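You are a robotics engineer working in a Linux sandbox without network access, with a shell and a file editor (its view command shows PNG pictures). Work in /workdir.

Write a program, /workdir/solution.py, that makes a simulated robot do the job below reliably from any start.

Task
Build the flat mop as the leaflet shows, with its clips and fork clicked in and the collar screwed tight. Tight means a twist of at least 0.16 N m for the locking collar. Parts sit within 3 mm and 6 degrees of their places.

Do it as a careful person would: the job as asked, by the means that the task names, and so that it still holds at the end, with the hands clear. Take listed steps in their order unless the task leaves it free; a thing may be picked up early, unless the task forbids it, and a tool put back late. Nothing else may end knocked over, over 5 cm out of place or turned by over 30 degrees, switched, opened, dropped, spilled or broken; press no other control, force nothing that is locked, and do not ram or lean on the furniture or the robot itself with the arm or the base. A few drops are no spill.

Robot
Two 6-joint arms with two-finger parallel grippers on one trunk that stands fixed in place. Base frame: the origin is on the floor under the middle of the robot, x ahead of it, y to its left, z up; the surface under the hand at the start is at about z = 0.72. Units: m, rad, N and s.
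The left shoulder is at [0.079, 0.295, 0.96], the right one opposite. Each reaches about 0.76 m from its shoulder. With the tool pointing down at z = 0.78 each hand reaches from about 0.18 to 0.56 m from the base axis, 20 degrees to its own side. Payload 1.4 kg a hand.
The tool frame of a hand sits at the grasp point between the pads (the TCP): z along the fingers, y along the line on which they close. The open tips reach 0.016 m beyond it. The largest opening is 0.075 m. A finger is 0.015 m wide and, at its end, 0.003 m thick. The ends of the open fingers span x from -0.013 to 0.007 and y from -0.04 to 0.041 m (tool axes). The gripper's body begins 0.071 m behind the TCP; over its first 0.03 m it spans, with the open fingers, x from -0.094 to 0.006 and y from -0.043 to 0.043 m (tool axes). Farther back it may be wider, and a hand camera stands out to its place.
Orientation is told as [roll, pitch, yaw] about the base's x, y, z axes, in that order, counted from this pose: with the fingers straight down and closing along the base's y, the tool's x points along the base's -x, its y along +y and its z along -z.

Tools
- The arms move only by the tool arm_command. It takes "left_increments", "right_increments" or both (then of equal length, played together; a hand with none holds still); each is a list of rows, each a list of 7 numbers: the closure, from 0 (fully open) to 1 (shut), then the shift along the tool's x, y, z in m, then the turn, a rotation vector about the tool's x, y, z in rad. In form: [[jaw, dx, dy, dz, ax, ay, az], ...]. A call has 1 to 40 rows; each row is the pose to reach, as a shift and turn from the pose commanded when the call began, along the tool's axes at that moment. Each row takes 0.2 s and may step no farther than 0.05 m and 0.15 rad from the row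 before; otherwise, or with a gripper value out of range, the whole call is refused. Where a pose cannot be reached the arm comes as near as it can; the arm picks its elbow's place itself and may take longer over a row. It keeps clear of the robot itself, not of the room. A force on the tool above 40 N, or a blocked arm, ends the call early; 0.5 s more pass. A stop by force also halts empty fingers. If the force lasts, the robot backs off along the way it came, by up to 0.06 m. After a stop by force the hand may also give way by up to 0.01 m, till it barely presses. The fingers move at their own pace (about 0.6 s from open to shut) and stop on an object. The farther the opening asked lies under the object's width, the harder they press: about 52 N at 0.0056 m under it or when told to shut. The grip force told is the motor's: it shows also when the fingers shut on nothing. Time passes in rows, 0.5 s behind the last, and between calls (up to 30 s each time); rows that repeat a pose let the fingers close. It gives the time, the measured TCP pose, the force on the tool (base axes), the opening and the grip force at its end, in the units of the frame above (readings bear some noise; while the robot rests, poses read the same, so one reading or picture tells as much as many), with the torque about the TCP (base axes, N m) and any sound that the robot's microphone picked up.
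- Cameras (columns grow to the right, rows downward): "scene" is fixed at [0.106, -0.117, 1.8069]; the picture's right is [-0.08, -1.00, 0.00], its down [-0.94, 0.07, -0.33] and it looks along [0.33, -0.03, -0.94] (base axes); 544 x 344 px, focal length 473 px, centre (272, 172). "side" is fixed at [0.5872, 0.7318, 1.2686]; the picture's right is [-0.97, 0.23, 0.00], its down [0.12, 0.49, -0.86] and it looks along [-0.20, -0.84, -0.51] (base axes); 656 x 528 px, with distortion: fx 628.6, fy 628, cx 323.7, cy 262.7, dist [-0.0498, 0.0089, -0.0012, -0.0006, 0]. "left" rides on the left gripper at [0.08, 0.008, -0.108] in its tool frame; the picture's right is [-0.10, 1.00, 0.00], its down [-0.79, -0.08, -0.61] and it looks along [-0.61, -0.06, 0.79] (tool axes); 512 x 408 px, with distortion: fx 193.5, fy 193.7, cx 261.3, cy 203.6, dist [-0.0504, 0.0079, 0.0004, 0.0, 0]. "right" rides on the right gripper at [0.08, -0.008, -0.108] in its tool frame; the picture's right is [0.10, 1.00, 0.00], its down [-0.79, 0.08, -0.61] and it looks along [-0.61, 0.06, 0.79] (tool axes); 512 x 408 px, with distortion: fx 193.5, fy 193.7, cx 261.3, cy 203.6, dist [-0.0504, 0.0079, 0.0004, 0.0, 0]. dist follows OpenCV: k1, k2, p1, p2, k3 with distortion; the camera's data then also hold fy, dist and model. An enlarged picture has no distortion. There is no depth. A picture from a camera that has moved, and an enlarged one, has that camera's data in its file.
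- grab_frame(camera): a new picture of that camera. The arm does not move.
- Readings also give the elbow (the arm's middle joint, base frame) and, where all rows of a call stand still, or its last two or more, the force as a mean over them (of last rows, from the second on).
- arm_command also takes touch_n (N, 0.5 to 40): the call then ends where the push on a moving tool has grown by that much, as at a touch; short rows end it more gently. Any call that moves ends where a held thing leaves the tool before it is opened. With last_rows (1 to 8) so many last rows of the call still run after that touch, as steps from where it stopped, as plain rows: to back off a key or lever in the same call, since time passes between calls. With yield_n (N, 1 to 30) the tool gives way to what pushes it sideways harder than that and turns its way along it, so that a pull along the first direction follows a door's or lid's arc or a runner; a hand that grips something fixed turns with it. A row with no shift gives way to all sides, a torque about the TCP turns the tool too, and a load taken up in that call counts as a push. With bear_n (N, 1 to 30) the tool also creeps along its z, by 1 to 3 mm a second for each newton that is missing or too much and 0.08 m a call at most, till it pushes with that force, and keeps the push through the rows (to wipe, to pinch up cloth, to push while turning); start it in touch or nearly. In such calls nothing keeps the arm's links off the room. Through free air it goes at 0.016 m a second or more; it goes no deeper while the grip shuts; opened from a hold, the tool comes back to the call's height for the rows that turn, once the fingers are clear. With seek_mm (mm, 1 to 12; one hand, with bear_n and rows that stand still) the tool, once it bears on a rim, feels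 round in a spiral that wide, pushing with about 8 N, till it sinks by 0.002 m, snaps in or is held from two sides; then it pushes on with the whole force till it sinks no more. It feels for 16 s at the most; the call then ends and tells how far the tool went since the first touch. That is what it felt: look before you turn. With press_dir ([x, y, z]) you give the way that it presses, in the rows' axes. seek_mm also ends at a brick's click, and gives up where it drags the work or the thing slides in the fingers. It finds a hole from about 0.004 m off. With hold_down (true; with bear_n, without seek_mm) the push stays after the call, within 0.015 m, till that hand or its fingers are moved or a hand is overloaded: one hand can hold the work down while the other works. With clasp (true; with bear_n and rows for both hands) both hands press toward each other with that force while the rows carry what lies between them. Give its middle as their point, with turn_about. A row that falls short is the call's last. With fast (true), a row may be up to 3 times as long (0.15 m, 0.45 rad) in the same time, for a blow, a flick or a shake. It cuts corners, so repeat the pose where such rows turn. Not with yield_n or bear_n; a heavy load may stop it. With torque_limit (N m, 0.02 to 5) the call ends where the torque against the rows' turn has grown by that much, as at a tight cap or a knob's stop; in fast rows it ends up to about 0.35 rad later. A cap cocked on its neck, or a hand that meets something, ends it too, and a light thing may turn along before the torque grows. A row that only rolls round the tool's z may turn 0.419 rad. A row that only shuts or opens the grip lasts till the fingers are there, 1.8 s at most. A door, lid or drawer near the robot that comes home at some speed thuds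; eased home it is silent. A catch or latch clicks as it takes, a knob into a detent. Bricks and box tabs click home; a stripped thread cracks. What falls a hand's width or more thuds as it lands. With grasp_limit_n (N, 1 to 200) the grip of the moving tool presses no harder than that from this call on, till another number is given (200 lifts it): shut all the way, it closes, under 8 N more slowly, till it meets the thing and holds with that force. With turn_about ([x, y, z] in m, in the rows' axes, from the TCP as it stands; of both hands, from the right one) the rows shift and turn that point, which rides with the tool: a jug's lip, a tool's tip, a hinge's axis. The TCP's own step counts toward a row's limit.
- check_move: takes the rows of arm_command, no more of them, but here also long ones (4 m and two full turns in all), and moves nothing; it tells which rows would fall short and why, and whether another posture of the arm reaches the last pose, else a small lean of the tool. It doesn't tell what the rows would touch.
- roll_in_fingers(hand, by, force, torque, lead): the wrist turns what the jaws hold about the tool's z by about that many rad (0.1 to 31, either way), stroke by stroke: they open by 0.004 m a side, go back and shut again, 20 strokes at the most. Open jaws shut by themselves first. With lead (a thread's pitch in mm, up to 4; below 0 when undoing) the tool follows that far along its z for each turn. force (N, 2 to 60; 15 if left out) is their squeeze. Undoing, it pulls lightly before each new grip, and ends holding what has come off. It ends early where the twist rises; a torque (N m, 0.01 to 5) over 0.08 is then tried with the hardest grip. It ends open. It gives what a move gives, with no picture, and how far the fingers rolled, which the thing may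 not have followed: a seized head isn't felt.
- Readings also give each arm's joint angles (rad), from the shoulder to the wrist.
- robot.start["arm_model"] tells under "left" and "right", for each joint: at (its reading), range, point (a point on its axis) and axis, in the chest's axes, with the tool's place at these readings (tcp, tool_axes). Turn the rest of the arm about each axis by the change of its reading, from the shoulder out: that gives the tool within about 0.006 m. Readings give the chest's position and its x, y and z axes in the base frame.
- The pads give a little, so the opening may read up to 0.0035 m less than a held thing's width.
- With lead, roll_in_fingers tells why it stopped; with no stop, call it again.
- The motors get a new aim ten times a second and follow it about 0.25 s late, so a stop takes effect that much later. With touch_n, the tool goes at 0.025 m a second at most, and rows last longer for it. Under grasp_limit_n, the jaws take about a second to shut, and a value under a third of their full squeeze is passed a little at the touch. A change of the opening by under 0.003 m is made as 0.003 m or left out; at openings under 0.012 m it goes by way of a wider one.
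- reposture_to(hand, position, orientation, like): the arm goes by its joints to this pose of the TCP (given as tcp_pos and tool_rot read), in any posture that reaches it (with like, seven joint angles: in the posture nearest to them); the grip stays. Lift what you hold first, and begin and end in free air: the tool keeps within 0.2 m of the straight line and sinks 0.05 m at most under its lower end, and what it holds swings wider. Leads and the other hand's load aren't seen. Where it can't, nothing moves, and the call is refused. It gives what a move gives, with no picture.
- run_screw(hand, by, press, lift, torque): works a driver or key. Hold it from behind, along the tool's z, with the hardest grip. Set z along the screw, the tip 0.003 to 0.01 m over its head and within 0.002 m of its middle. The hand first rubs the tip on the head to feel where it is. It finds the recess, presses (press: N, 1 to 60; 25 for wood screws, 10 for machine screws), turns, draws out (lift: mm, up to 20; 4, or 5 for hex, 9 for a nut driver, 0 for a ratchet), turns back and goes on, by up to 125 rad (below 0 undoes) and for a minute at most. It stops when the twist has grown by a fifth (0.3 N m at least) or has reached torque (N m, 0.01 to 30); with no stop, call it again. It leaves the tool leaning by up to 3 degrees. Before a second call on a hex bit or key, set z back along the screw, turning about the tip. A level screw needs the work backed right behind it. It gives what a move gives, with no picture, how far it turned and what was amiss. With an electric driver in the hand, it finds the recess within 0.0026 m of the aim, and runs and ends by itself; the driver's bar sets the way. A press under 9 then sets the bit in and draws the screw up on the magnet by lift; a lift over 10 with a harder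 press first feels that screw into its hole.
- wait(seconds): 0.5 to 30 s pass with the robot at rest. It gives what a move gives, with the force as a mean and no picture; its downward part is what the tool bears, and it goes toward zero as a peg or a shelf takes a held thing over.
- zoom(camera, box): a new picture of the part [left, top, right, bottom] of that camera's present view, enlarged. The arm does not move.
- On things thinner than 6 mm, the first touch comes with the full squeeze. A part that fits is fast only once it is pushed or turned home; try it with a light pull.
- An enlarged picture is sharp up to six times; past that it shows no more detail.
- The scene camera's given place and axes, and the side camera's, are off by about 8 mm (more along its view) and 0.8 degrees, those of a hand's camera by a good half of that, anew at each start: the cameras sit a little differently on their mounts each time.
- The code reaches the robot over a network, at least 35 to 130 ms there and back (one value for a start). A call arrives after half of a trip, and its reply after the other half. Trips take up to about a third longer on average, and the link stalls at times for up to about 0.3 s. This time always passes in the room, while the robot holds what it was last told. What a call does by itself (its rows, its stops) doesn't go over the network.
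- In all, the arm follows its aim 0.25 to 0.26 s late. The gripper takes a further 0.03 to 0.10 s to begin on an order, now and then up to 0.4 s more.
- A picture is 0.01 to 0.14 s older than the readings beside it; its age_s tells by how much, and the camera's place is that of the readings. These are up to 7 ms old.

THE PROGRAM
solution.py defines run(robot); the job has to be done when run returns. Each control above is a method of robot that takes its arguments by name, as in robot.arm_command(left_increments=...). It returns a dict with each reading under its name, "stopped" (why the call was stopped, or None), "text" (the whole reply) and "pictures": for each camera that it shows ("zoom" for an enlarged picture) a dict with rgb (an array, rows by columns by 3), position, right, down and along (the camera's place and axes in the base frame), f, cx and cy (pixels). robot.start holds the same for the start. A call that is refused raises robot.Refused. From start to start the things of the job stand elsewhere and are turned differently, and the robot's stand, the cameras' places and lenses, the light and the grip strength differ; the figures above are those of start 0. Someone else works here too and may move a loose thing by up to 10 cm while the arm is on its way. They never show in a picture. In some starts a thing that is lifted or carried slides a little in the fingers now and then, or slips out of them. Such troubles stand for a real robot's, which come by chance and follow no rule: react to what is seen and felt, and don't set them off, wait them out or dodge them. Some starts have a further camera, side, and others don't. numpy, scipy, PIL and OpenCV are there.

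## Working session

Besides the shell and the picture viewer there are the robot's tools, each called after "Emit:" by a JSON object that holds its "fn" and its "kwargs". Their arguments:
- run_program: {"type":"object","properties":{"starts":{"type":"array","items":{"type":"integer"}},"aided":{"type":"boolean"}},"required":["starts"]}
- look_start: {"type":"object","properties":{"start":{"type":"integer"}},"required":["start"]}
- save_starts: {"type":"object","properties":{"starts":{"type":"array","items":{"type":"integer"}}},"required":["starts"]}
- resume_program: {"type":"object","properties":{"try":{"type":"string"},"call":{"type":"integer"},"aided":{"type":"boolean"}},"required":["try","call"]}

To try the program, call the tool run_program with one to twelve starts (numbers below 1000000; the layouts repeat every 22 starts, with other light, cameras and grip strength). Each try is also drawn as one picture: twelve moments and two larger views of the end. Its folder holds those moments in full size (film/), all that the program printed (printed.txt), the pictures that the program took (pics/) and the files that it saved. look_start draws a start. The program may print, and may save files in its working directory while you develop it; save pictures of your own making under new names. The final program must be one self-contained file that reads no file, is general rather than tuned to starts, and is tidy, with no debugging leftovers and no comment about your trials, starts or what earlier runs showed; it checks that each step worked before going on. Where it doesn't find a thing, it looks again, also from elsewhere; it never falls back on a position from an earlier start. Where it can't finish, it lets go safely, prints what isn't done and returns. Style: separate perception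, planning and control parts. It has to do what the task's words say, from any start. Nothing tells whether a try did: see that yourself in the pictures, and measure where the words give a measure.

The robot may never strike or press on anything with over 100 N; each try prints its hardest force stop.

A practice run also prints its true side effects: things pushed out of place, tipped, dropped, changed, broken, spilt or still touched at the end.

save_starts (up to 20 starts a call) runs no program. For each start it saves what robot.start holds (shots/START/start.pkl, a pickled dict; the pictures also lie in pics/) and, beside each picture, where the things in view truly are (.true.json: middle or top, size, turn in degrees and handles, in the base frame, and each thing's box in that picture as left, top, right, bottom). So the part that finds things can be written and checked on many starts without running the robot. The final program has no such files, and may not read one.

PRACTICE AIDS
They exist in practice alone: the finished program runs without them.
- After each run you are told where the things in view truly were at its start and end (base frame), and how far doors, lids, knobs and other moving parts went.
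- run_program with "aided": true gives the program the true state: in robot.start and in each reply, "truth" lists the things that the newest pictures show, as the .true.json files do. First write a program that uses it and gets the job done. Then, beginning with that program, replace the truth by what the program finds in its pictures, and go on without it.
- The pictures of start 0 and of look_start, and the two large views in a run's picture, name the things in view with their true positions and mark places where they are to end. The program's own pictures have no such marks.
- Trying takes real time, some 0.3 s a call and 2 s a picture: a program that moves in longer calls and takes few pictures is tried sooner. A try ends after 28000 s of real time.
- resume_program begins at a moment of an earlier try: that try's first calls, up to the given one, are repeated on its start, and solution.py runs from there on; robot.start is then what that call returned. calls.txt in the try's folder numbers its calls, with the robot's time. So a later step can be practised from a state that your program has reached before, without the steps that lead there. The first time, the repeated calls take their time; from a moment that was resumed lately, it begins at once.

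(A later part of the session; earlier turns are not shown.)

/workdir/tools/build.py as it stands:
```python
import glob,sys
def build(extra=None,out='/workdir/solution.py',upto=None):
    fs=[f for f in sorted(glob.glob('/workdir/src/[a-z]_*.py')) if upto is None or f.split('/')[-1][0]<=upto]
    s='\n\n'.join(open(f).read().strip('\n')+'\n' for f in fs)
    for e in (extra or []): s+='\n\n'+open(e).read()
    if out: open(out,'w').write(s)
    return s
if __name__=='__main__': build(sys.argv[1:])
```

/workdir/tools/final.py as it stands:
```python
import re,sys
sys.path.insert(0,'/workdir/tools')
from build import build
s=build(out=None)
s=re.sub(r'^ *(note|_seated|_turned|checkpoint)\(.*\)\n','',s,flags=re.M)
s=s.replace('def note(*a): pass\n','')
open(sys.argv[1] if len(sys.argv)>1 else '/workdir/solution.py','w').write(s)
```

```bash
cd /workdir; for r in 078_start106 079_start21; do echo == $r; grep -v "settle\|lead\|fused" runs/$r/log.txt | cut -c1-250; done
```

```text
== 078_start106
[909 1s]   cmd left 1 {} F [ 1.3 -0.5 -1.2] T [ 0.02 -0.02  0.03] w 63.5 | 
[912 7s]   plate 0.86 0.89 n173 err [-5.  -2.2 -0.1] true [0.387, -0.104, 0.729] yaw -82.0 tilt 0 yaw -82.7
[918 7s]   cmd left 1 {} F [0.9 0.1 1. ] T [-0.05  0.   -0.01] w 36.1 | 
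[920 7s]   cmd left 1 {} F [-0.2 -0.2  0.9] T [-0.04 -0.02  0.02] w 64.2 | 
[922 7s]   cmd left 1 {} F [ 0.2  0.1 -1.5] T [-0.02 -0.03 -0.03] w 64.2 | 
[925 8s]   plate 0.85 0.81 n184 err [-5.1 -2.3  0.1] true [0.387, -0.104, 0.729] yaw -82.0 tilt 0 yaw -82.6
[928 8s]   cmd left 1 {} F [-0.9  1.   1.1] T [-0.02 -0.05  0.02] w 36.1 | 
[929 8s] PRESS 8 [ 384.97 -106.24  781.53] [ 0.4 -0.1 -8.9] False
[930 8s] PRESS 16 [ 384.5  -105.01  779.36] [ -0.2  -0.7 -15.9] False
[931 8s] PRESS 22 [ 383.85 -101.98  776.34] [  0.3  -1.1 -21.5] False
[932 8s]   cmd left 7 {} F [-0.1  1.6  1.2] T [-0.09 -0.1   0.05] w 36.1 | stopped in row 7 (left hand): the arm was blocked; the commanded pose is now the measured one
[934 8s]   cmd left 1 {} F [-1.4  1.3  1.5] T [-0.02 -0.09  0.06] w 63.8 | 
[938 12s]   plate 0.89 0.91 n179 err [-6.1 -2.5  1.2] true [0.387, -0.104, 0.729] yaw -82.0 tilt 0 yaw -82.6
[939 13s] SEATED collar [-0.7  -0.05 -0.32 -0.28  0.8   0.28] 0.919 err [-5.9 -2.2  1.1] true [0.387, -0.104, 0.817] yaw -96.0 tilt 0
[939 13s] CHECKPOINT review
[942 13s]   plate 0.75 0.92 n141 err [-5.3 -2.5  1.1] true [0.387, -0.104, 0.729] yaw -82.0 tilt 0 yaw -82.7
[943 13s] SEATED pin [-0.98  0.12  0.02  7.07 -0.03  0.68] 0.768 err [-4.6 -3.2  0.5] true [0.385, -0.093, 0.762] yaw 99.0 tilt 8
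[944 13s]   cmd right 1 {} F [-0.8  0.7  0.3] T [-0.03  0.01 -0.04] w 0.0 | 
[947 14s]   plate 0.81 0.97 n157 err [-4.3 -1.8  0.3] true [0.387, -0.104, 0.729] yaw -82.0 tilt 0 yaw -83.0
[956 14s]   plate 0.76 0.94 n150 err [-4.5 -1.5  1. ] true [0.387, -0.104, 0.729] yaw -82.0 tilt 0 yaw -82.9
[957 14s] SEATED pin [-0.65 -0.57 -0.36  1.21 -0.8   0.66] 0.899 err [-3.7 -2.2  0.6] true [0.385, -0.093, 0.762] yaw 99.0 tilt 3
[958 14s]   cmd right 1 {} F [ 0.2  0.1 -0.3] T [ 0.01 -0.07 -0.03] w 0.0 | 
[961 15s]   plate 0.77 0.95 n158 err [-4.4 -1.8  0.4] true [0.387, -0.104, 0.729] yaw -82.0 tilt 0 yaw -82.9
[967 15s]   plate 0.83 0.96 n144 err [-4.2 -2.   0.7] true [0.387, -0.104, 0.729] yaw -82.0 tilt 0 yaw -82.9
[968 15s] SEATED pin [-0.7  -0.4  -0.39 -1.5  -0.91  0.68] 0.918 err [-3.5 -2.6  0.4] true [0.385, -0.093, 0.762] yaw 99.0 tilt 3
[969 16s] PRINT Done.
[969 16s] VERDICT so [ 0  0 54] y1 t0 | pi [-11   0  33] y1 t3 | tu [  0   0 159] y0 t0 | cl [ 96 -24  10] y0 t0 | cl [-95  23  10] y0 t0 | cl [-95 -23  10] y0 t0 | cl [95 22 10] y0 t0 | fo [ 0  0 22] y1 t0 | co [ 0  0 88] y0 t0 latched True
[969 16s] END
== 079_start21
[845 2s]   cmd left 1 {} F [-0.2  0.4  0.2] T [-0.02 -0.04  0.01] w 64.2 | 
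[848 12s]   plate 0.85 0.68 n157 err [ 3.6  1.  -0.6] true [0.351, -0.145, 0.729] yaw -3.0 tilt 0 yaw -2.2
[851 12s]   cmd left 1 {} F [-0.5  0.   1.9] T [0.04 0.03 0.  ] w 37.2 | 
[853 12s]   cmd left 1 {} F [-0.5  0.7  0.7] T [ 0.01  0.   -0.01] w 64.2 | 
[855 13s]   cmd left 1 {} F [ 0.1 -1.  -1.4] T [-0.06 -0.02 -0.01] w 64.2 | 
[858 13s]   plate 0.86 0.77 n157 err [ 3.2  0.6 -0.6] true [0.351, -0.145, 0.729] yaw -3.0 tilt 0 yaw -2.2
[861 13s]   cmd left 1 {} F [-0.2  0.5  0. ] T [-0.07  0.   -0.03] w 36.7 | 
[862 13s] PRESS 8 [ 356.62 -145.95  780.56] [-0.1 -0.6 -7.6] False
[863 13s]   cmd left 8 {} F [ 0.3  0.5 12.8] T [ 0.02 -0.03 -0.01] w 36.7 | left hand out of reach, approached as far as the arm can: row 4 (row 4: the arm would meet the robot's body; short by 0.007 m and 0.017 rad)
[865 13s]   cmd left 1 {} F [-1.2  0.   1.9] T [ 0.07 -0.03  0.03] w 63.7 | 
[869 19s]   plate 0.83 0.87 n184 err [ 1.3 -0.   1.5] true [0.351, -0.145, 0.729] yaw -3.0 tilt 0 yaw -2.2
[870 19s] SEATED collar [ 0.38 -0.   -0.7   0.72 -0.01 -0.4 ] 0.954 err [0.3 1.4 1.3] true [0.352, -0.146, 0.817] yaw 2.0 tilt 0
[870 19s] CHECKPOINT review
[873 20s]   plate 0.73 0.85 n172 err [1.4 0.7 1.1] true [0.351, -0.145, 0.729] yaw -3.0 tilt 0 yaw -2.3
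[874 21s] SEATED pin [-1.29 -0.03 -0.38 -5.27 -1.96 -0.05] 0.951 err [-0.1  1.2  0.6] true [0.363, -0.146, 0.762] yaw -2.0 tilt 8
[875 21s]   cmd right 1 {} F [-1.6  0.7 -0.8] T [-0.03  0.    0.  ] w 0.0 | 
[879 22s]   plate 0.86 0.91 n148 err [2.5 0.2 0. ] true [0.351, -0.145, 0.729] yaw -3.0 tilt 0 yaw -2.4
[886 22s]   plate 0.87 0.94 n140 err [ 2.1 -0.   0.3] true [0.351, -0.145, 0.729] yaw -3.0 tilt 0 yaw -2.5
[887 22s] SEATED pin [-1.2   0.07 -0.16 -3.24 -0.89  0.25] 0.890 err [0.5 0.5 0.1] true [0.363, -0.146, 0.762] yaw -3.0 tilt 2
[888 23s] PRINT Done.
[888 23s] VERDICT so [ 1 -1 54] y0 t0 | pi [12  0 33] y0 t2 | tu [  1  -1 159] y0 t0 | cl [ 95 -22  10] y0 t0 | cl [95 24 10] y0 t0 | cl [-95  22  10] y0 t0 | cl [-95 -24  10] y0 t0 | fo [ 0  0 22] y0 t0 | co [ 1 -1 88] y0 t0 latched True
[888 23s] END
```

```bash
cd /workdir && for f in runs/0[5-7]*/log.txt; do awk -v f=$f '/CHECKPOINT screw/{s=1} s&&/pop|PRESS|twist of/{print f": "$0}' $f | cut -c1-230; done | grep -v "twist of 0.2[2-6]" | head -60; grep -l "CHECKPOINT screw" runs/0[5-7]*/log.txt | wc -l; cat runs/065*/printed.txt runs/067*/printed.txt runs/075*/printed.txt | grep twist | sort | uniq -c
```

```text
runs/054_start38/log.txt: [834 72s] PRINT The collar has taken a twist of 0.27 N m.
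runs/069_start61/log.txt: [784 92s] PRESS 8 [358.22 -59.16 819.26] [ 0.9 -0.7 -5.9] False
runs/069_start61/log.txt: [804 92s] PRESS 8 [361.45 -61.32 818.3 ] [ -0.2  -1.9 -10.8] False
runs/069_start61/log.txt: [805 92s] PRESS 14 [361.67 -60.83 816.11] [  0.6  -1.5 -15.2] True
62
     13 The collar has taken a twist of 0.23 N m.
      6 The collar has taken a twist of 0.24 N m.
      9 The collar has taken a twist of 0.25 N m.
      1 The collar has taken a twist of 0.27 N m.
      1 The collar has taken a twist of 0.30 N m.
```

```bash
cd /workdir && python tools/final.py && python tools/lint.py solution.py && cp solution.py final_080.py && cp -r src src_bak_080
```

```text
unused top run
2894 lines; over 120: 0 over 125: 0 max 120
```

Emit:
{"fn": "run_program", "kwargs": {"starts": [112,113,114,115,116,118,119,120,121,122,123,172]}}

```text
start 112: the program ran to its end; ended at 1511 s after 923 calls; force stops 0; side effects: none; picture: runs/080_start112/film.png
truly, at the start (base frame, m): mop plate middle [0.344, -0.077, 0.729], turned 164.0 degrees; handle socket middle [0.305, -0.205, 0.759], turned -100.0 degrees; pivot pin middle [0.41, 0.112, 0.728], turned -94.0 degrees; handle tube middle [0.563, -0.331, 0.834], turned -55.0 degrees; cloth clip middle [0.443, 0.187, 0.73], turned 107.0 degrees; cloth clip middle [0.54, -0.062, 0.73], turned -99.0 degrees; cloth clip middle [0.506, 0.059, 0.73], turned -36.0 degrees; cloth clip middle [0.643, 0.147, 0.73], turned -79.0 degrees; swivel fork middle [0.727, 0.165, 0.736], turned 65.0 degrees; locking collar middle [0.342, -0.33, 0.733], turned -22.0 degrees; brown card box lid flap middle [0.533, 0.325, 0.721], turned to 0.0 degrees (shut 90.0, open 0.0); brown card box right lid wing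 middle [0.432, 0.421, 0.721], turned to 0.0 degrees (shut 90.0, open 0.0); brown card box lid middle [0.533, 0.424, 0.721], turned to 0.0 degrees (shut 90.0, open 0.0); handle stand middle [0.563, -0.331, 0.745], turned -55.0 degrees; brown card box right back ear middle [0.422, 0.528, 0.721], turned to 0.0 degrees (shut 90.0, open 0.0); brown card box left lid wing middle [0.634, 0.421, 0.721], turned to 0.0 degrees (shut 90.0, open 0.0)
truly, at the end (base frame, m): mop plate middle [0.342, -0.075, 0.729], turned 163.0 degrees; handle socket middle [0.342, -0.075, 0.783], turned -19.0 degrees; pivot pin middle [0.353, -0.078, 0.762], turned -16.0 degrees; handle tube middle [0.342, -0.075, 0.888], turned -22.0 degrees; cloth clip middle [0.244, -0.07, 0.739], turned -5.0 degrees; cloth clip middle [0.44, -0.08, 0.739], turned -102.0 degrees; cloth clip middle [0.258, -0.026, 0.739], turned -23.0 degrees; cloth clip middle [0.426, -0.124, 0.739], turned -158.0 degrees; swivel fork middle [0.342, -0.075, 0.751], turned -16.0 degrees; locking collar middle [0.342, -0.075, 0.817], turned 179.0 degrees; brown card box right lid wing middle [0.432, 0.421, 0.721], turned to 0.0 degrees (shut 90.0, open 0.0); brown card box right back ear middle [0.422, 0.528, 0.721], turned to 0.0 degrees (shut 90.0, open 0.0); brown card box lid flap middle [0.533, 0.325, 0.721], turned to 0.0 degrees (shut 90.0, open 0.0); brown card box lid middle [0.533, 0.424, 0.721], turned to 0.0 degrees (shut 90.0, open 0.0); handle stand middle [0.562, -0.331, 0.745], turned -55.0 degrees; brown card box right side middle [0.422, 0.637, 0.721], turned to 0.0 degrees (shut 90.0, open 0.0)
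truly, parts that move: brown card box lid flap turns from 90 (shut) to 0 (open) degrees: 0 at the start, 0 to 0 on the way, 0 at the end; brown card box right lid wing turns from 90 (shut) to 0 (open) degrees: 0 at the start, 0 to 0 on the way, 0 at the end; brown card box lid turns from 90 (shut) to 0 (open) degrees: 0 at the start, 0 to 0 on the way, 0 at the end; brown card box right back ear turns from 90 (shut) to 0 (open) degrees: 0 at the start, 0 to 0 on the way, 0 at the end; brown card box left lid wing turns from 90 (shut) to 0 (open) degrees: 0 at the start, 0 to 0 on the way, 0 at the end; brown card box right side turns from 90 (shut) to 0 (open) degrees: 0 at the start, 0 to 0 on the way, 0 at the end; brown card box back wall turns from 90 (shut) to 0 (open) degrees: -0 at the start, -0 to -0 on the way, -0 at the end; brown card box left back ear turns from 90 (shut) to 0 (open) degrees: 0 at the start, 0 to 0 on the way, 0 at the end
The clip has clicked in.
The clip has clicked in.
The clip has clicked in.
Trouble: the clip is not where it was.
The clip has clicked in.
The fork has clicked in.
The socket is on.
The pin is on.
The tube is on.
The collar is on.
The collar has taken a twist of 0.24 N m.
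Done.

start 113: the program ran to its end; ended at 1519 s after 946 calls; force stops 0; side effects: none; picture: runs/080_start113/film.png
truly, at the start (base frame, m): mop plate middle [0.403, -0.062, 0.729], turned 23.0 degrees; handle socket middle [0.653, -0.113, 0.759], turned -150.0 degrees; pivot pin middle [0.33, -0.218, 0.728], turned 58.0 degrees; handle tube middle [0.451, -0.297, 0.834], turned -61.0 degrees; cloth clip middle [0.364, 0.097, 0.73], turned 165.0 degrees; cloth clip middle [0.349, 0.241, 0.73], turned -179.0 degrees; cloth clip middle [0.501, 0.12, 0.73], turned 24.0 degrees; cloth clip middle [0.586, 0.044, 0.73], turned -141.0 degrees; swivel fork middle [0.517, 0.207, 0.736], turned -153.0 degrees; locking collar middle [0.637, -0.04, 0.733], turned -137.0 degrees; handle stand middle [0.451, -0.297, 0.745], turned -61.0 degrees; brown card box lid flap middle [0.533, 0.375, 0.721], turned to 0.0 degrees (shut 90.0, open 0.0); brown card box right lid wing middle [0.432, 0.471, 0.721], turned to 0.0 degrees (shut 90.0, open 0.0); brown card box lid middle [0.533, 0.474, 0.721], turned to 0.0 degrees (shut 90.0, open 0.0); brown card box right back ear middle [0.422, 0.578, 0.721], turned to 0.0 degrees (shut 90.0, open 0.0)
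truly, at the end (base frame, m): mop plate middle [0.403, -0.065, 0.729], turned 22.0 degrees; handle socket middle [0.403, -0.065, 0.783], turned -160.0 degrees; pivot pin middle [0.413, -0.06, 0.762], turned 23.0 degrees; handle tube middle [0.403, -0.064, 0.888], turned 132.0 degrees; cloth clip middle [0.323, -0.122, 0.739], turned 2.0 degrees; cloth clip middle [0.482, -0.007, 0.739], turned -40.0 degrees; cloth clip middle [0.306, -0.079, 0.739], turned -33.0 degrees; cloth clip middle [0.499, -0.05, 0.739], turned -136.0 degrees; swivel fork middle [0.403, -0.065, 0.751], turned -157.0 degrees; locking collar middle [0.403, -0.065, 0.817], turned 158.0 degrees; handle stand middle [0.451, -0.297, 0.745], turned -61.0 degrees; brown card box right lid wing middle [0.432, 0.471, 0.721], turned to 0.0 degrees (shut 90.0, open 0.0); brown card box right back ear middle [0.422, 0.578, 0.721], turned to 0.0 degrees (shut 90.0, open 0.0); brown card box lid flap middle [0.533, 0.375, 0.721], turned to 0.0 degrees (shut 90.0, open 0.0); brown card box lid middle [0.533, 0.474, 0.721], turned to 0.0 degrees (shut 90.0, open 0.0)
truly, parts that move: brown card box lid flap turns from 90 (shut) to 0 (open) degrees: 0 at the start, 0 to 0 on the way, 0 at the end; brown card box right lid wing turns from 90 (shut) to 0 (open) degrees: 0 at the start, 0 to 0 on the way, 0 at the end; brown card box lid turns from 90 (shut) to 0 (open) degrees: 0 at the start, 0 to 0 on the way, 0 at the end; brown card box right back ear turns from 90 (shut) to 0 (open) degrees: 0 at the start, 0 to 0 on the way, 0 at the end; brown card box left lid wing turns from 90 (shut) to 0 (open) degrees: 0 at the start, 0 to 0 on the way, 0 at the end; brown card box back wall turns from 90 (shut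) to 0 (open) degrees: -0 at the start, -0 to -0 on the way, -0 at the end
The clip has clicked in.
Trouble: the clip is not where it was.
The clip has clicked in.
The clip has clicked in.
The clip has clicked in.
The fork has clicked in.
The socket is on.
The pin is on.
The tube is on.
The collar is on.
The collar has taken a twist of 0.25 N m.
Done.

start 114: the program ran to its end; ended at 1562 s after 1003 calls; force stops 0; side effects: none; picture: runs/080_start114/film.png
truly, at the start (base frame, m): mop plate middle [0.327, -0.039, 0.729], turned 84.0 degrees; handle socket middle [0.417, -0.226, 0.759], turned -175.0 degrees; pivot pin middle [0.534, -0.099, 0.728], turned -76.0 degrees; handle tube middle [0.57, -0.392, 0.834], turned -75.0 degrees; cloth clip middle [0.567, -0.214, 0.73], turned -41.0 degrees; cloth clip middle [0.364, 0.199, 0.73], turned 118.0 degrees; cloth clip middle [0.68, 0.001, 0.73], turned -25.0 degrees; cloth clip middle [0.599, -0.056, 0.73], turned 176.0 degrees; swivel fork middle [0.487, -0.194, 0.736], turned 62.0 degrees; locking collar middle [0.575, -0.298, 0.733], turned -55.0 degrees; handle stand middle [0.57, -0.392, 0.745], turned -75.0 degrees; brown card box lid flap middle [0.533, 0.275, 0.721], turned to 0.0 degrees (shut 90.0, open 0.0); brown card box right lid wing middle [0.432, 0.371, 0.721], turned to 0.0 degrees (shut 90.0, open 0.0); leaflet middle [0.735, -0.418, 0.853], turned -88.0 degrees; brown card box lid middle [0.533, 0.374, 0.721], turned to 0.0 degrees (shut 90.0, open 0.0)
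truly, at the end (base frame, m): mop plate middle [0.325, -0.055, 0.729], turned 84.0 degrees; handle socket middle [0.325, -0.055, 0.783], turned 81.0 degrees; pivot pin middle [0.327, -0.044, 0.762], turned 84.0 degrees; handle tube middle [0.325, -0.055, 0.888], turned 117.0 degrees; cloth clip middle [0.293, -0.147, 0.739], turned 11.0 degrees; cloth clip middle [0.313, 0.041, 0.739], turned 113.0 degrees; cloth clip middle [0.338, -0.152, 0.739], turned -98.0 degrees; cloth clip middle [0.358, 0.037, 0.739], turned 30.0 degrees; swivel fork middle [0.325, -0.055, 0.751], turned 84.0 degrees; locking collar middle [0.325, -0.055, 0.817], turned 117.0 degrees; brown card box right lid wing middle [0.432, 0.371, 0.721], turned to 0.0 degrees (shut 90.0, open 0.0); brown card box right back ear middle [0.422, 0.478, 0.721], turned to 0.0 degrees (shut 90.0, open 0.0); brown card box right side middle [0.422, 0.587, 0.721], turned to 0.0 degrees (shut 90.0, open 0.0); brown card box lid middle [0.533, 0.374, 0.721], turned to 0.0 degrees (shut 90.0, open 0.0); brown card box lid flap middle [0.533, 0.275, 0.721], turned to 0.0 degrees (shut 90.0, open 0.0); handle stand middle [0.57, -0.392, 0.745], turned -75.0 degrees
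truly, parts that move: brown card box lid flap turns from 90 (shut) to 0 (open) degrees: 0 at the start, 0 to 0 on the way, 0 at the end; brown card box right lid wing turns from 90 (shut) to 0 (open) degrees: 0 at the start, 0 to 0 on the way, 0 at the end; brown card box lid turns from 90 (shut) to 0 (open) degrees: 0 at the start, 0 to 0 on the way, 0 at the end; brown card box right back ear turns from 90 (shut) to 0 (open) degrees: 0 at the start, 0 to 0 on the way, 0 at the end; brown card box right side turns from 90 (shut) to 0 (open) degrees: 0 at the start, 0 to 0 on the way, 0 at the end; brown card box back wall turns from 90 (shut) to 0 (open) degrees: -0 at the start, -0 to -0 on the way, -0 at the end; brown card box left lid wing turns from 90 (shut) to 0 (open) degrees: 0 at the start, 0 to 0 on the way, 0 at the end
The clip has clicked in.
The clip has clicked in.
The clip has clicked in.
The clip has clicked in.
Trouble: the right arm stopped in row 18 (right hand): the held thing left the tool; the commanded pose is now the measured one.
The fork has clicked in.
The socket is on.
The pin is on.
The tube is on.
The collar is on.
The collar has taken a twist of 0.25 N m.
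Done.

start 115: the program ran to its end; ended at 1569 s after 959 calls; force stops 0; side effects: none; picture: runs/080_start115/film.png
truly, at the start (base frame, m): mop plate middle [0.41, -0.107, 0.729], turned -168.0 degrees; handle socket middle [0.645, -0.304, 0.759], turned -56.0 degrees; pivot pin middle [0.613, -0.089, 0.728], turned -143.0 degrees; handle tube middle [0.481, -0.281, 0.834], turned -56.0 degrees; cloth clip middle [0.5, 0.135, 0.73], turned -147.0 degrees; cloth clip middle [0.541, 0.057, 0.73], turned 12.0 degrees; cloth clip middle [0.621, 0.057, 0.73], turned -107.0 degrees; cloth clip middle [0.575, 0.197, 0.73], turned -5.0 degrees; swivel fork middle [0.367, 0.061, 0.736], turned 71.0 degrees; locking collar middle [0.305, -0.239, 0.733], turned -25.0 degrees; handle stand middle [0.481, -0.281, 0.745], turned -56.0 degrees; brown card box lid flap middle [0.533, 0.375, 0.721], turned to 0.0 degrees (shut 90.0, open 0.0); brown card box right lid wing middle [0.432, 0.471, 0.721], turned to 0.0 degrees (shut 90.0, open 0.0); brown card box lid middle [0.533, 0.474, 0.721], turned to 0.0 degrees (shut 90.0, open 0.0)
truly, at the end (base frame, m): mop plate middle [0.398, -0.107, 0.729], turned -171.0 degrees; handle socket middle [0.398, -0.107, 0.783], turned 7.0 degrees; pivot pin middle [0.409, -0.105, 0.762], turned 9.0 degrees; handle tube middle [0.399, -0.107, 0.888], turned 164.0 degrees; cloth clip middle [0.301, -0.099, 0.739], turned 178.0 degrees; cloth clip middle [0.308, -0.145, 0.739], turned -15.0 degrees; cloth clip middle [0.488, -0.069, 0.739], turned -102.0 degrees; cloth clip middle [0.496, -0.114, 0.739], turned 10.0 degrees; swivel fork middle [0.398, -0.107, 0.751], turned 9.0 degrees; locking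 collar middle [0.398, -0.107, 0.817], turned 127.0 degrees; brown card box right lid wing middle [0.432, 0.471, 0.721], turned to 0.0 degrees (shut 90.0, open 0.0); handle stand middle [0.481, -0.281, 0.745], turned -56.0 degrees; brown card box right back ear middle [0.422, 0.578, 0.721], turned to 0.0 degrees (shut 90.0, open 0.0); brown card box lid flap middle [0.533, 0.375, 0.721], turned to 0.0 degrees (shut 90.0, open 0.0); brown card box lid middle [0.533, 0.474, 0.721], turned to 0.0 degrees (shut 90.0, open 0.0)
truly, parts that move: brown card box lid flap turns from 90 (shut) to 0 (open) degrees: 0 at the start, 0 to 0 on the way, 0 at the end; brown card box right lid wing turns from 90 (shut) to 0 (open) degrees: 0 at the start, 0 to 0 on the way, 0 at the end; brown card box lid turns from 90 (shut) to 0 (open) degrees: 0 at the start, 0 to 0 on the way, 0 at the end; brown card box right back ear turns from 90 (shut) to 0 (open) degrees: 0 at the start, 0 to 0 on the way, 0 at the end; brown card box left lid wing turns from 90 (shut) to 0 (open) degrees: 0 at the start, 0 to 0 on the way, 0 at the end; brown card box back wall turns from 90 (shut) to 0 (open) degrees: -0 at the start, -0 to -0 on the way, -0 at the end; brown card box left back ear turns from 90 (shut) to 0 (open) degrees: 0 at the start, 0 to 0 on the way, 0 at the end
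The clip has clicked in.
The clip has clicked in.
The clip has clicked in.
The clip has clicked in.
Trouble: the fork is not where it was.
The fork has clicked in.
The socket is on.
The pin is on.
The tube is on.
The collar is on.
The collar has taken a twist of 0.53 N m.
Done.

start 116: the program ran to its end; ended at 1391 s after 885 calls; force stops 0; side effects: none; picture: runs/080_start116/film.png
truly, at the start (base frame, m): mop plate middle [0.381, -0.115, 0.729], turned 94.0 degrees; handle socket middle [0.628, -0.184, 0.759], turned 112.0 degrees; pivot pin middle [0.631, -0.264, 0.728], turned 134.0 degrees; handle tube middle [0.573, -0.366, 0.834], turned -100.0 degrees; cloth clip middle [0.566, 0.207, 0.73], turned 59.0 degrees; cloth clip middle [0.406, 0.22, 0.73], turned -93.0 degrees; cloth clip middle [0.542, 0.095, 0.73], turned 176.0 degrees; cloth clip middle [0.479, -0.163, 0.73], turned -109.0 degrees; swivel fork middle [0.373, 0.114, 0.736], turned 57.0 degrees; locking collar middle [0.404, -0.406, 0.733], turned 50.0 degrees; handle stand middle [0.573, -0.366, 0.745], turned -100.0 degrees; brown card box lid flap middle [0.533, 0.275, 0.721], turned to 0.0 degrees (shut 90.0, open 0.0); brown card box right lid wing middle [0.432, 0.371, 0.721], turned to 0.0 degrees (shut 90.0, open 0.0); brown card box lid middle [0.533, 0.374, 0.721], turned to 0.0 degrees (shut 90.0, open 0.0); brown card box right back ear middle [0.422, 0.478, 0.721], turned to 0.0 degrees (shut 90.0, open 0.0)
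truly, at the end (base frame, m): mop plate middle [0.381, -0.116, 0.729], turned 93.0 degrees; handle socket middle [0.381, -0.116, 0.783], turned 90.0 degrees; pivot pin middle [0.381, -0.127, 0.762], turned -87.0 degrees; handle tube middle [0.381, -0.116, 0.888], turned -73.0 degrees; cloth clip middle [0.408, -0.21, 0.739], turned 10.0 degrees; cloth clip middle [0.353, -0.022, 0.739], turned -160.0 degrees; cloth clip middle [0.399, -0.02, 0.739], turned 141.0 degrees; cloth clip middle [0.363, -0.212, 0.739], turned -133.0 degrees; swivel fork middle [0.381, -0.116, 0.751], turned 93.0 degrees; locking collar middle [0.381, -0.116, 0.817], turned -134.0 degrees; brown card box right lid wing middle [0.432, 0.371, 0.721], turned to 0.0 degrees (shut 90.0, open 0.0); brown card box right back ear middle [0.422, 0.478, 0.721], turned to 0.0 degrees (shut 90.0, open 0.0); brown card box right side middle [0.422, 0.587, 0.721], turned to 0.0 degrees (shut 90.0, open 0.0); brown card box lid middle [0.533, 0.374, 0.721], turned to 0.0 degrees (shut 90.0, open 0.0); brown card box lid flap middle [0.533, 0.275, 0.721], turned to 0.0 degrees (shut 90.0, open 0.0); handle stand middle [0.572, -0.366, 0.745], turned -100.0 degrees
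truly, parts that move: brown card box lid flap turns from 90 (shut) to 0 (open) degrees: 0 at the start, 0 to 0 on the way, 0 at the end; brown card box right lid wing turns from 90 (shut) to 0 (open) degrees: 0 at the start, 0 to 0 on the way, 0 at the end; brown card box lid turns from 90 (shut) to 0 (open) degrees: 0 at the start, 0 to 0 on the way, 0 at the end; brown card box right back ear turns from 90 (shut) to 0 (open) degrees: 0 at the start, 0 to 0 on the way, 0 at the end; brown card box right side turns from 90 (shut) to 0 (open) degrees: 0 at the start, 0 to 0 on the way, 0 at the end; brown card box back wall turns from 90 (shut) to 0 (open) degrees: -0 at the start, -0 to -0 on the way, -0 at the end; brown card box left lid wing turns from 90 (shut) to 0 (open) degrees: 0 at the start, 0 to 0 on the way, 0 at the end; brown card box left back ear turns from 90 (shut) to 0 (open) degrees: 0 at the start, 0 to 0 on the way, 0 at the end
The clip has clicked in.
The clip has clicked in.
The clip has clicked in.
The clip has clicked in.
The fork has clicked in.
The socket is on.
The pin is on.
The tube is on.
The collar is on.
The collar has taken a twist of 0.25 N m.
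Done.

start 118: the program ran to its end; ended at 1485 s after 903 calls; force stops 0; side effects: none; picture: runs/080_start118/film.png
truly, at the start (base frame, m): mop plate middle [0.458, -0.11, 0.729], turned -90.0 degrees; handle socket middle [0.581, 0.0, 0.759], turned -130.0 degrees; pivot pin middle [0.658, -0.214, 0.728], turned -69.0 degrees; handle tube middle [0.444, -0.36, 0.834], turned -91.0 degrees; cloth clip middle [0.45, 0.165, 0.73], turned -40.0 degrees; cloth clip middle [0.363, 0.098, 0.73], turned 134.0 degrees; cloth clip middle [0.436, 0.078, 0.73], turned 141.0 degrees; cloth clip middle [0.36, -0.254, 0.73], turned 141.0 degrees; swivel fork middle [0.651, 0.039, 0.736], turned -74.0 degrees; locking collar middle [0.574, -0.237, 0.733], turned 83.0 degrees; handle stand middle [0.444, -0.36, 0.745], turned -91.0 degrees; brown card box lid flap middle [0.533, 0.275, 0.721], turned to 0.0 degrees (shut 90.0, open 0.0); brown card box right lid wing middle [0.432, 0.371, 0.721], turned to 0.0 degrees (shut 90.0, open 0.0); brown card box lid middle [0.533, 0.374, 0.721], turned to 0.0 degrees (shut 90.0, open 0.0); brown card box right back ear middle [0.422, 0.478, 0.721], turned to 0.0 degrees (shut 90.0, open 0.0); brown card box left lid wing middle [0.634, 0.371, 0.721], turned to 0.0 degrees (shut 90.0, open 0.0)
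truly, at the end (base frame, m): mop plate middle [0.458, -0.11, 0.729], turned -90.0 degrees; handle socket middle [0.458, -0.11, 0.783], turned -93.0 degrees; pivot pin middle [0.458, -0.121, 0.762], turned -90.0 degrees; handle tube middle [0.458, -0.11, 0.888], turned -73.0 degrees; cloth clip middle [0.482, -0.015, 0.739], turned 93.0 degrees; cloth clip middle [0.48, -0.205, 0.739], turned 138.0 degrees; cloth clip middle [0.436, -0.015, 0.739], turned -19.0 degrees; cloth clip middle [0.434, -0.205, 0.739], turned -134.0 degrees; swivel fork middle [0.458, -0.11, 0.751], turned 90.0 degrees; locking collar middle [0.458, -0.11, 0.817], turned 175.0 degrees; handle stand middle [0.444, -0.36, 0.745], turned -91.0 degrees; brown card box right lid wing middle [0.432, 0.371, 0.721], turned to 0.0 degrees (shut 90.0, open 0.0); brown card box right back ear middle [0.422, 0.478, 0.721], turned to 0.0 degrees (shut 90.0, open 0.0); brown card box right side middle [0.422, 0.587, 0.721], turned to 0.0 degrees (shut 90.0, open 0.0); brown card box lid middle [0.533, 0.374, 0.721], turned to 0.0 degrees (shut 90.0, open 0.0); brown card box lid flap middle [0.533, 0.275, 0.721], turned to 0.0 degrees (shut 90.0, open 0.0)
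truly, parts that move: brown card box lid flap turns from 90 (shut) to 0 (open) degrees: 0 at the start, 0 to 0 on the way, 0 at the end; brown card box right lid wing turns from 90 (shut) to 0 (open) degrees: 0 at the start, 0 to 0 on the way, 0 at the end; brown card box lid turns from 90 (shut) to 0 (open) degrees: 0 at the start, 0 to 0 on the way, 0 at the end; brown card box right back ear turns from 90 (shut) to 0 (open) degrees: 0 at the start, 0 to 0 on the way, 0 at the end; brown card box left lid wing turns from 90 (shut) to 0 (open) degrees: 0 at the start, 0 to 0 on the way, 0 at the end; brown card box right side turns from 90 (shut) to 0 (open) degrees: 0 at the start, 0 to 0 on the way, 0 at the end; brown card box back wall turns from 90 (shut) to 0 (open) degrees: -0 at the start, -0 to -0 on the way, -0 at the end; brown card box left back ear turns from 90 (shut) to 0 (open) degrees: 0 at the start, 0 to 0 on the way, 0 at the end
The clip has clicked in.
The clip has clicked in.
The clip has clicked in.
The clip has clicked in.
The fork has clicked in.
The socket is on.
The pin is on.
The tube is on.
The collar is on.
The collar has taken a twist of 0.25 N m.
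Done.

start 119: the program ran to its end; ended at 1442 s after 903 calls; force stops 0; side effects: none; picture: runs/080_start119/film.png
truly, at the start (base frame, m): mop plate middle [0.349, -0.416, 0.729], turned -74.0 degrees; handle socket middle [0.531, -0.322, 0.759], turned -126.0 degrees; pivot pin middle [0.479, -0.39, 0.728], turned -84.0 degrees; handle tube middle [0.537, -0.509, 0.834], turned -92.0 degrees; cloth clip middle [0.366, -0.18, 0.73], turned 17.0 degrees; cloth clip middle [0.54, -0.169, 0.73], turned 156.0 degrees; cloth clip middle [0.621, -0.262, 0.73], turned 28.0 degrees; cloth clip middle [0.349, -0.102, 0.73], turned 5.0 degrees; swivel fork middle [0.559, 0.054, 0.736], turned -9.0 degrees; locking collar middle [0.588, -0.41, 0.733], turned 11.0 degrees; brown card box lid flap middle [0.533, 0.175, 0.721], turned to 0.0 degrees (shut 90.0, open 0.0); handle stand middle [0.537, -0.509, 0.745], turned -92.0 degrees; brown card box right lid wing middle [0.432, 0.271, 0.721], turned to 0.0 degrees (shut 90.0, open 0.0)
truly, at the end (base frame, m): mop plate middle [0.329, -0.417, 0.729], turned -78.0 degrees; handle socket middle [0.329, -0.417, 0.783], turned -80.0 degrees; pivot pin middle [0.332, -0.428, 0.762], turned -77.0 degrees; handle tube middle [0.33, -0.417, 0.888], turned 133.0 degrees; cloth clip middle [0.326, -0.515, 0.739], turned -45.0 degrees; cloth clip middle [0.332, -0.32, 0.739], turned 154.0 degrees; cloth clip middle [0.371, -0.506, 0.739], turned -18.0 degrees; cloth clip middle [0.287, -0.329, 0.739], turned -21.0 degrees; swivel fork middle [0.329, -0.417, 0.751], turned -77.0 degrees; locking collar middle [0.329, -0.417, 0.817], turned 11.0 degrees; brown card box right back ear middle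 [0.422, 0.378, 0.721], turned to 0.0 degrees (shut 90.0, open 0.0); brown card box right lid wing middle [0.432, 0.271, 0.721], turned to 0.0 degrees (shut 90.0, open 0.0); brown card box right side middle [0.422, 0.487, 0.721], turned to 0.0 degrees (shut 90.0, open 0.0); brown card box back wall middle [0.533, 0.378, 0.721], turned to -0.0 degrees (shut 90.0, open 0.0); brown card box lid middle [0.533, 0.274, 0.721], turned to 0.0 degrees (shut 90.0, open 0.0); handle stand middle [0.539, -0.511, 0.745], turned -92.0 degrees
truly, parts that move: brown card box lid flap turns from 90 (shut) to 0 (open) degrees: 0 at the start, 0 to 0 on the way, 0 at the end; brown card box right lid wing turns from 90 (shut) to 0 (open) degrees: 0 at the start, 0 to 0 on the way, 0 at the end; brown card box right back ear turns from 90 (shut) to 0 (open) degrees: 0 at the start, 0 to 0 on the way, 0 at the end; brown card box right side turns from 90 (shut) to 0 (open) degrees: 0 at the start, 0 to 0 on the way, 0 at the end; brown card box back wall turns from 90 (shut) to 0 (open) degrees: -0 at the start, -0 to -0 on the way, -0 at the end; brown card box lid turns from 90 (shut) to 0 (open) degrees: 0 at the start, 0 to 0 on the way, 0 at the end; brown card box right front ear turns from 90 (shut) to 0 (open) degrees: -0 at the start, -0 to -0 on the way, -0 at the end; brown card box left lid wing turns from 90 (shut) to 0 (open) degrees: 0 at the start, 0 to 0 on the way, 0 at the end
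Trouble: the fingers missed the clip.
The clip has clicked in.
The clip has clicked in.
The clip has clicked in.
The clip has clicked in.
The fork has clicked in.
The socket is on.
The pin is on.
The tube is on.
The collar is on.
The collar has taken a twist of 0.23 N m.
Done.

start 120: the program ran to its end; ended at 1547 s after 901 calls; force stops 0; side effects: none; picture: runs/080_start120/film.png
truly, at the start (base frame, m): mop plate middle [0.434, -0.162, 0.729], turned 30.0 degrees; handle socket middle [0.457, -0.32, 0.759], turned 105.0 degrees; pivot pin middle [0.716, -0.194, 0.728], turned 158.0 degrees; handle tube middle [0.549, -0.399, 0.834], turned -110.0 degrees; cloth clip middle [0.499, 0.085, 0.73], turned -88.0 degrees; cloth clip middle [0.441, 0.045, 0.73], turned -83.0 degrees; cloth clip middle [0.621, -0.092, 0.73], turned 168.0 degrees; cloth clip middle [0.72, 0.083, 0.73], turned 35.0 degrees; swivel fork middle [0.356, 0.121, 0.736], turned 83.0 degrees; locking collar middle [0.31, -0.406, 0.733], turned 99.0 degrees; brown card box lid flap middle [0.533, 0.275, 0.721], turned to 0.0 degrees (shut 90.0, open 0.0); brown card box right lid wing middle [0.432, 0.371, 0.721], turned to 0.0 degrees (shut 90.0, open 0.0); brown card box lid middle [0.533, 0.374, 0.721], turned to 0.0 degrees (shut 90.0, open 0.0); brown card box right back ear middle [0.422, 0.478, 0.721], turned to 0.0 degrees (shut 90.0, open 0.0); brown card box left lid wing middle [0.634, 0.371, 0.721], turned to 0.0 degrees (shut 90.0, open 0.0); handle stand middle [0.549, -0.399, 0.745], turned -110.0 degrees
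truly, at the end (base frame, m): mop plate middle [0.424, -0.169, 0.729], turned 29.0 degrees; handle socket middle [0.424, -0.169, 0.783], turned 25.0 degrees; pivot pin middle [0.433, -0.164, 0.762], turned 28.0 degrees; handle tube middle [0.424, -0.169, 0.888], turned 134.0 degrees; cloth clip middle [0.329, -0.195, 0.739], turned 60.0 degrees; cloth clip middle [0.352, -0.235, 0.739], turned -89.0 degrees; cloth clip middle [0.495, -0.102, 0.739], turned 69.0 degrees; cloth clip middle [0.518, -0.143, 0.739], turned 159.0 degrees; swivel fork middle [0.424, -0.169, 0.751], turned 28.0 degrees; locking collar middle [0.424, -0.169, 0.817], turned -127.0 degrees; brown card box right lid wing middle [0.432, 0.371, 0.721], turned to 0.0 degrees (shut 90.0, open 0.0); brown card box right back ear middle [0.422, 0.478, 0.721], turned to 0.0 degrees (shut 90.0, open 0.0); handle stand middle [0.55, -0.4, 0.745], turned -110.0 degrees; brown card box right side middle [0.422, 0.587, 0.721], turned to 0.0 degrees (shut 90.0, open 0.0); brown card box lid middle [0.533, 0.374, 0.721], turned to 0.0 degrees (shut 90.0, open 0.0); brown card box lid flap middle [0.533, 0.275, 0.721], turned to 0.0 degrees (shut 90.0, open 0.0)
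truly, parts that move: brown card box lid flap turns from 90 (shut) to 0 (open) degrees: 0 at the start, 0 to 0 on the way, 0 at the end; brown card box right lid wing turns from 90 (shut) to 0 (open) degrees: 0 at the start, 0 to 0 on the way, 0 at the end; brown card box lid turns from 90 (shut) to 0 (open) degrees: 0 at the start, 0 to 0 on the way, 0 at the end; brown card box right back ear turns from 90 (shut) to 0 (open) degrees: 0 at the start, 0 to 0 on the way, 0 at the end; brown card box left lid wing turns from 90 (shut) to 0 (open) degrees: 0 at the start, 0 to 0 on the way, 0 at the end; brown card box right side turns from 90 (shut) to 0 (open) degrees: 0 at the start, 0 to 0 on the way, 0 at the end; brown card box back wall turns from 90 (shut) to 0 (open) degrees: -0 at the start, -0 to -0 on the way, -0 at the end; brown card box left back ear turns from 90 (shut) to 0 (open) degrees: 0 at the start, 0 to 0 on the way, 0 at the end
The clip has clicked in.
The clip has clicked in.
The clip has clicked in.
The clip has clicked in.
The fork has clicked in.
The socket is on.
The pin is on.
The tube is on.
The collar is on.
The collar has taken a twist of 0.24 N m.
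Done.

start 121: the program ran to its end; ended at 1718 s after 1093 calls; force stops 0; side effects: none; picture: runs/080_start121/film.png
truly, at the start (base frame, m): mop plate middle [0.487, -0.126, 0.729], turned 3.0 degrees; handle socket middle [0.414, -0.275, 0.759], turned 55.0 degrees; pivot pin middle [0.487, -0.262, 0.728], turned 123.0 degrees; handle tube middle [0.532, -0.391, 0.834], turned -70.0 degrees; cloth clip middle [0.533, -0.023, 0.73], turned -131.0 degrees; cloth clip middle [0.455, 0.165, 0.73], turned -172.0 degrees; cloth clip middle [0.455, -0.004, 0.73], turned -124.0 degrees; cloth clip middle [0.71, 0.095, 0.73], turned 50.0 degrees; swivel fork middle [0.63, 0.086, 0.736], turned 49.0 degrees; locking collar middle [0.295, -0.412, 0.733], turned 42.0 degrees; brown card box right back ear middle [0.422, 0.478, 0.721], turned to 0.0 degrees (shut 90.0, open 0.0); brown card box right side middle [0.422, 0.587, 0.721], turned to 0.0 degrees (shut 90.0, open 0.0); brown card box right lid wing middle [0.432, 0.371, 0.721], turned to 0.0 degrees (shut 90.0, open 0.0); brown card box back wall middle [0.533, 0.478, 0.721], turned to -0.0 degrees (shut 90.0, open 0.0); brown card box middle [0.533, 0.586, 0.721], turned 180.0 degrees; brown card box lid middle [0.533, 0.374, 0.721], turned to 0.0 degrees (shut 90.0, open 0.0)
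truly, at the end (base frame, m): mop plate middle [0.498, -0.126, 0.729], turned 1.0 degrees; handle socket middle [0.498, -0.126, 0.783], turned -1.0 degrees; pivot pin middle [0.487, -0.126, 0.762], turned -178.0 degrees; handle tube middle [0.498, -0.126, 0.888], turned -46.0 degrees; cloth clip middle [0.592, -0.1, 0.739], turned 89.0 degrees; cloth clip middle [0.402, -0.105, 0.739], turned 95.0 degrees; cloth clip middle [0.403, -0.151, 0.739], turned -74.0 degrees; cloth clip middle [0.593, -0.146, 0.739], turned -18.0 degrees; swivel fork middle [0.498, -0.126, 0.751], turned -178.0 degrees; locking collar middle [0.498, -0.126, 0.817], turned -178.0 degrees; brown card box right lid wing middle [0.432, 0.371, 0.721], turned to 0.0 degrees (shut 90.0, open 0.0); brown card box right back ear middle [0.422, 0.478, 0.721], turned to 0.0 degrees (shut 90.0, open 0.0); handle stand middle [0.532, -0.391, 0.745], turned -70.0 degrees; brown card box right side middle [0.422, 0.587, 0.721], turned to 0.0 degrees (shut 90.0, open 0.0); brown card box lid middle [0.533, 0.374, 0.721], turned to 0.0 degrees (shut 90.0, open 0.0); brown card box lid flap middle [0.533, 0.275, 0.721], turned to 0.0 degrees (shut 90.0, open 0.0)
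truly, parts that move: brown card box right back ear turns from 90 (shut) to 0 (open) degrees: 0 at the start, 0 to 0 on the way, 0 at the end; brown card box right side turns from 90 (shut) to 0 (open) degrees: 0 at the start, 0 to 0 on the way, 0 at the end; brown card box right lid wing turns from 90 (shut) to 0 (open) degrees: 0 at the start, 0 to 0 on the way, 0 at the end; brown card box back wall turns from 90 (shut) to 0 (open) degrees: -0 at the start, -0 to -0 on the way, -0 at the end; brown card box lid turns from 90 (shut) to 0 (open) degrees: 0 at the start, 0 to 0 on the way, 0 at the end; brown card box lid flap turns from 90 (shut) to 0 (open) degrees: 0 at the start, 0 to 0 on the way, 0 at the end; brown card box left lid wing turns from 90 (shut) to 0 (open) degrees: 0 at the start, 0 to 0 on the way, 0 at the end; brown card box left back ear turns from 90 (shut) to 0 (open) degrees: 0 at the start, 0 to 0 on the way, 0 at the end
The clip has clicked in.
The clip has clicked in.
Trouble: the clip has slid too far in the fingers.
Trouble: the right arm stopped in row 4 (right hand): the held thing left the tool; the commanded pose is now the measured one.
The clip has clicked in.
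The clip has clicked in.
Trouble: the fingers missed the fork.
The fork has clicked in.
The socket is on.
The pin is on.
The tube is on.
The collar is on.
The collar has taken a twist of 0.23 N m.
Done.

start 122: the program ran to its end; ended at 1498 s after 927 calls; force stops 0; side effects: none; picture: runs/080_start122/film.png
truly, at the start (base frame, m): mop plate middle [0.373, 0.054, 0.729], turned 75.0 degrees; handle socket middle [0.576, -0.122, 0.759], turned -88.0 degrees; pivot pin middle [0.543, -0.319, 0.728], turned -37.0 degrees; handle tube middle [0.602, -0.199, 0.834], turned -77.0 degrees; cloth clip middle [0.539, 0.019, 0.73], turned 41.0 degrees; cloth clip middle [0.524, 0.306, 0.73], turned 4.0 degrees; cloth clip middle [0.733, 0.169, 0.73], turned -70.0 degrees; cloth clip middle [0.471, 0.306, 0.73], turned 158.0 degrees; swivel fork middle [0.313, 0.282, 0.736], turned -175.0 degrees; locking collar middle [0.37, -0.148, 0.733], turned 111.0 degrees
truly, at the end (base frame, m): mop plate middle [0.368, 0.054, 0.729], turned 75.0 degrees; handle socket middle [0.368, 0.054, 0.783], turned -108.0 degrees; pivot pin middle [0.371, 0.065, 0.762], turned 75.0 degrees; handle tube middle [0.368, 0.054, 0.888], turned -41.0 degrees; cloth clip middle [0.32, -0.032, 0.739], turned 162.0 degrees; cloth clip middle [0.365, -0.044, 0.739], turned 152.0 degrees; cloth clip middle [0.415, 0.139, 0.739], turned -8.0 degrees; cloth clip middle [0.371, 0.151, 0.739], turned 135.0 degrees; swivel fork middle [0.368, 0.054, 0.751], turned 75.0 degrees; locking collar middle [0.368, 0.054, 0.817], turned -133.0 degrees; brown card box right lid wing middle [0.482, 0.521, 0.721], turned to 0.0 degrees (shut 90.0, open 0.0)
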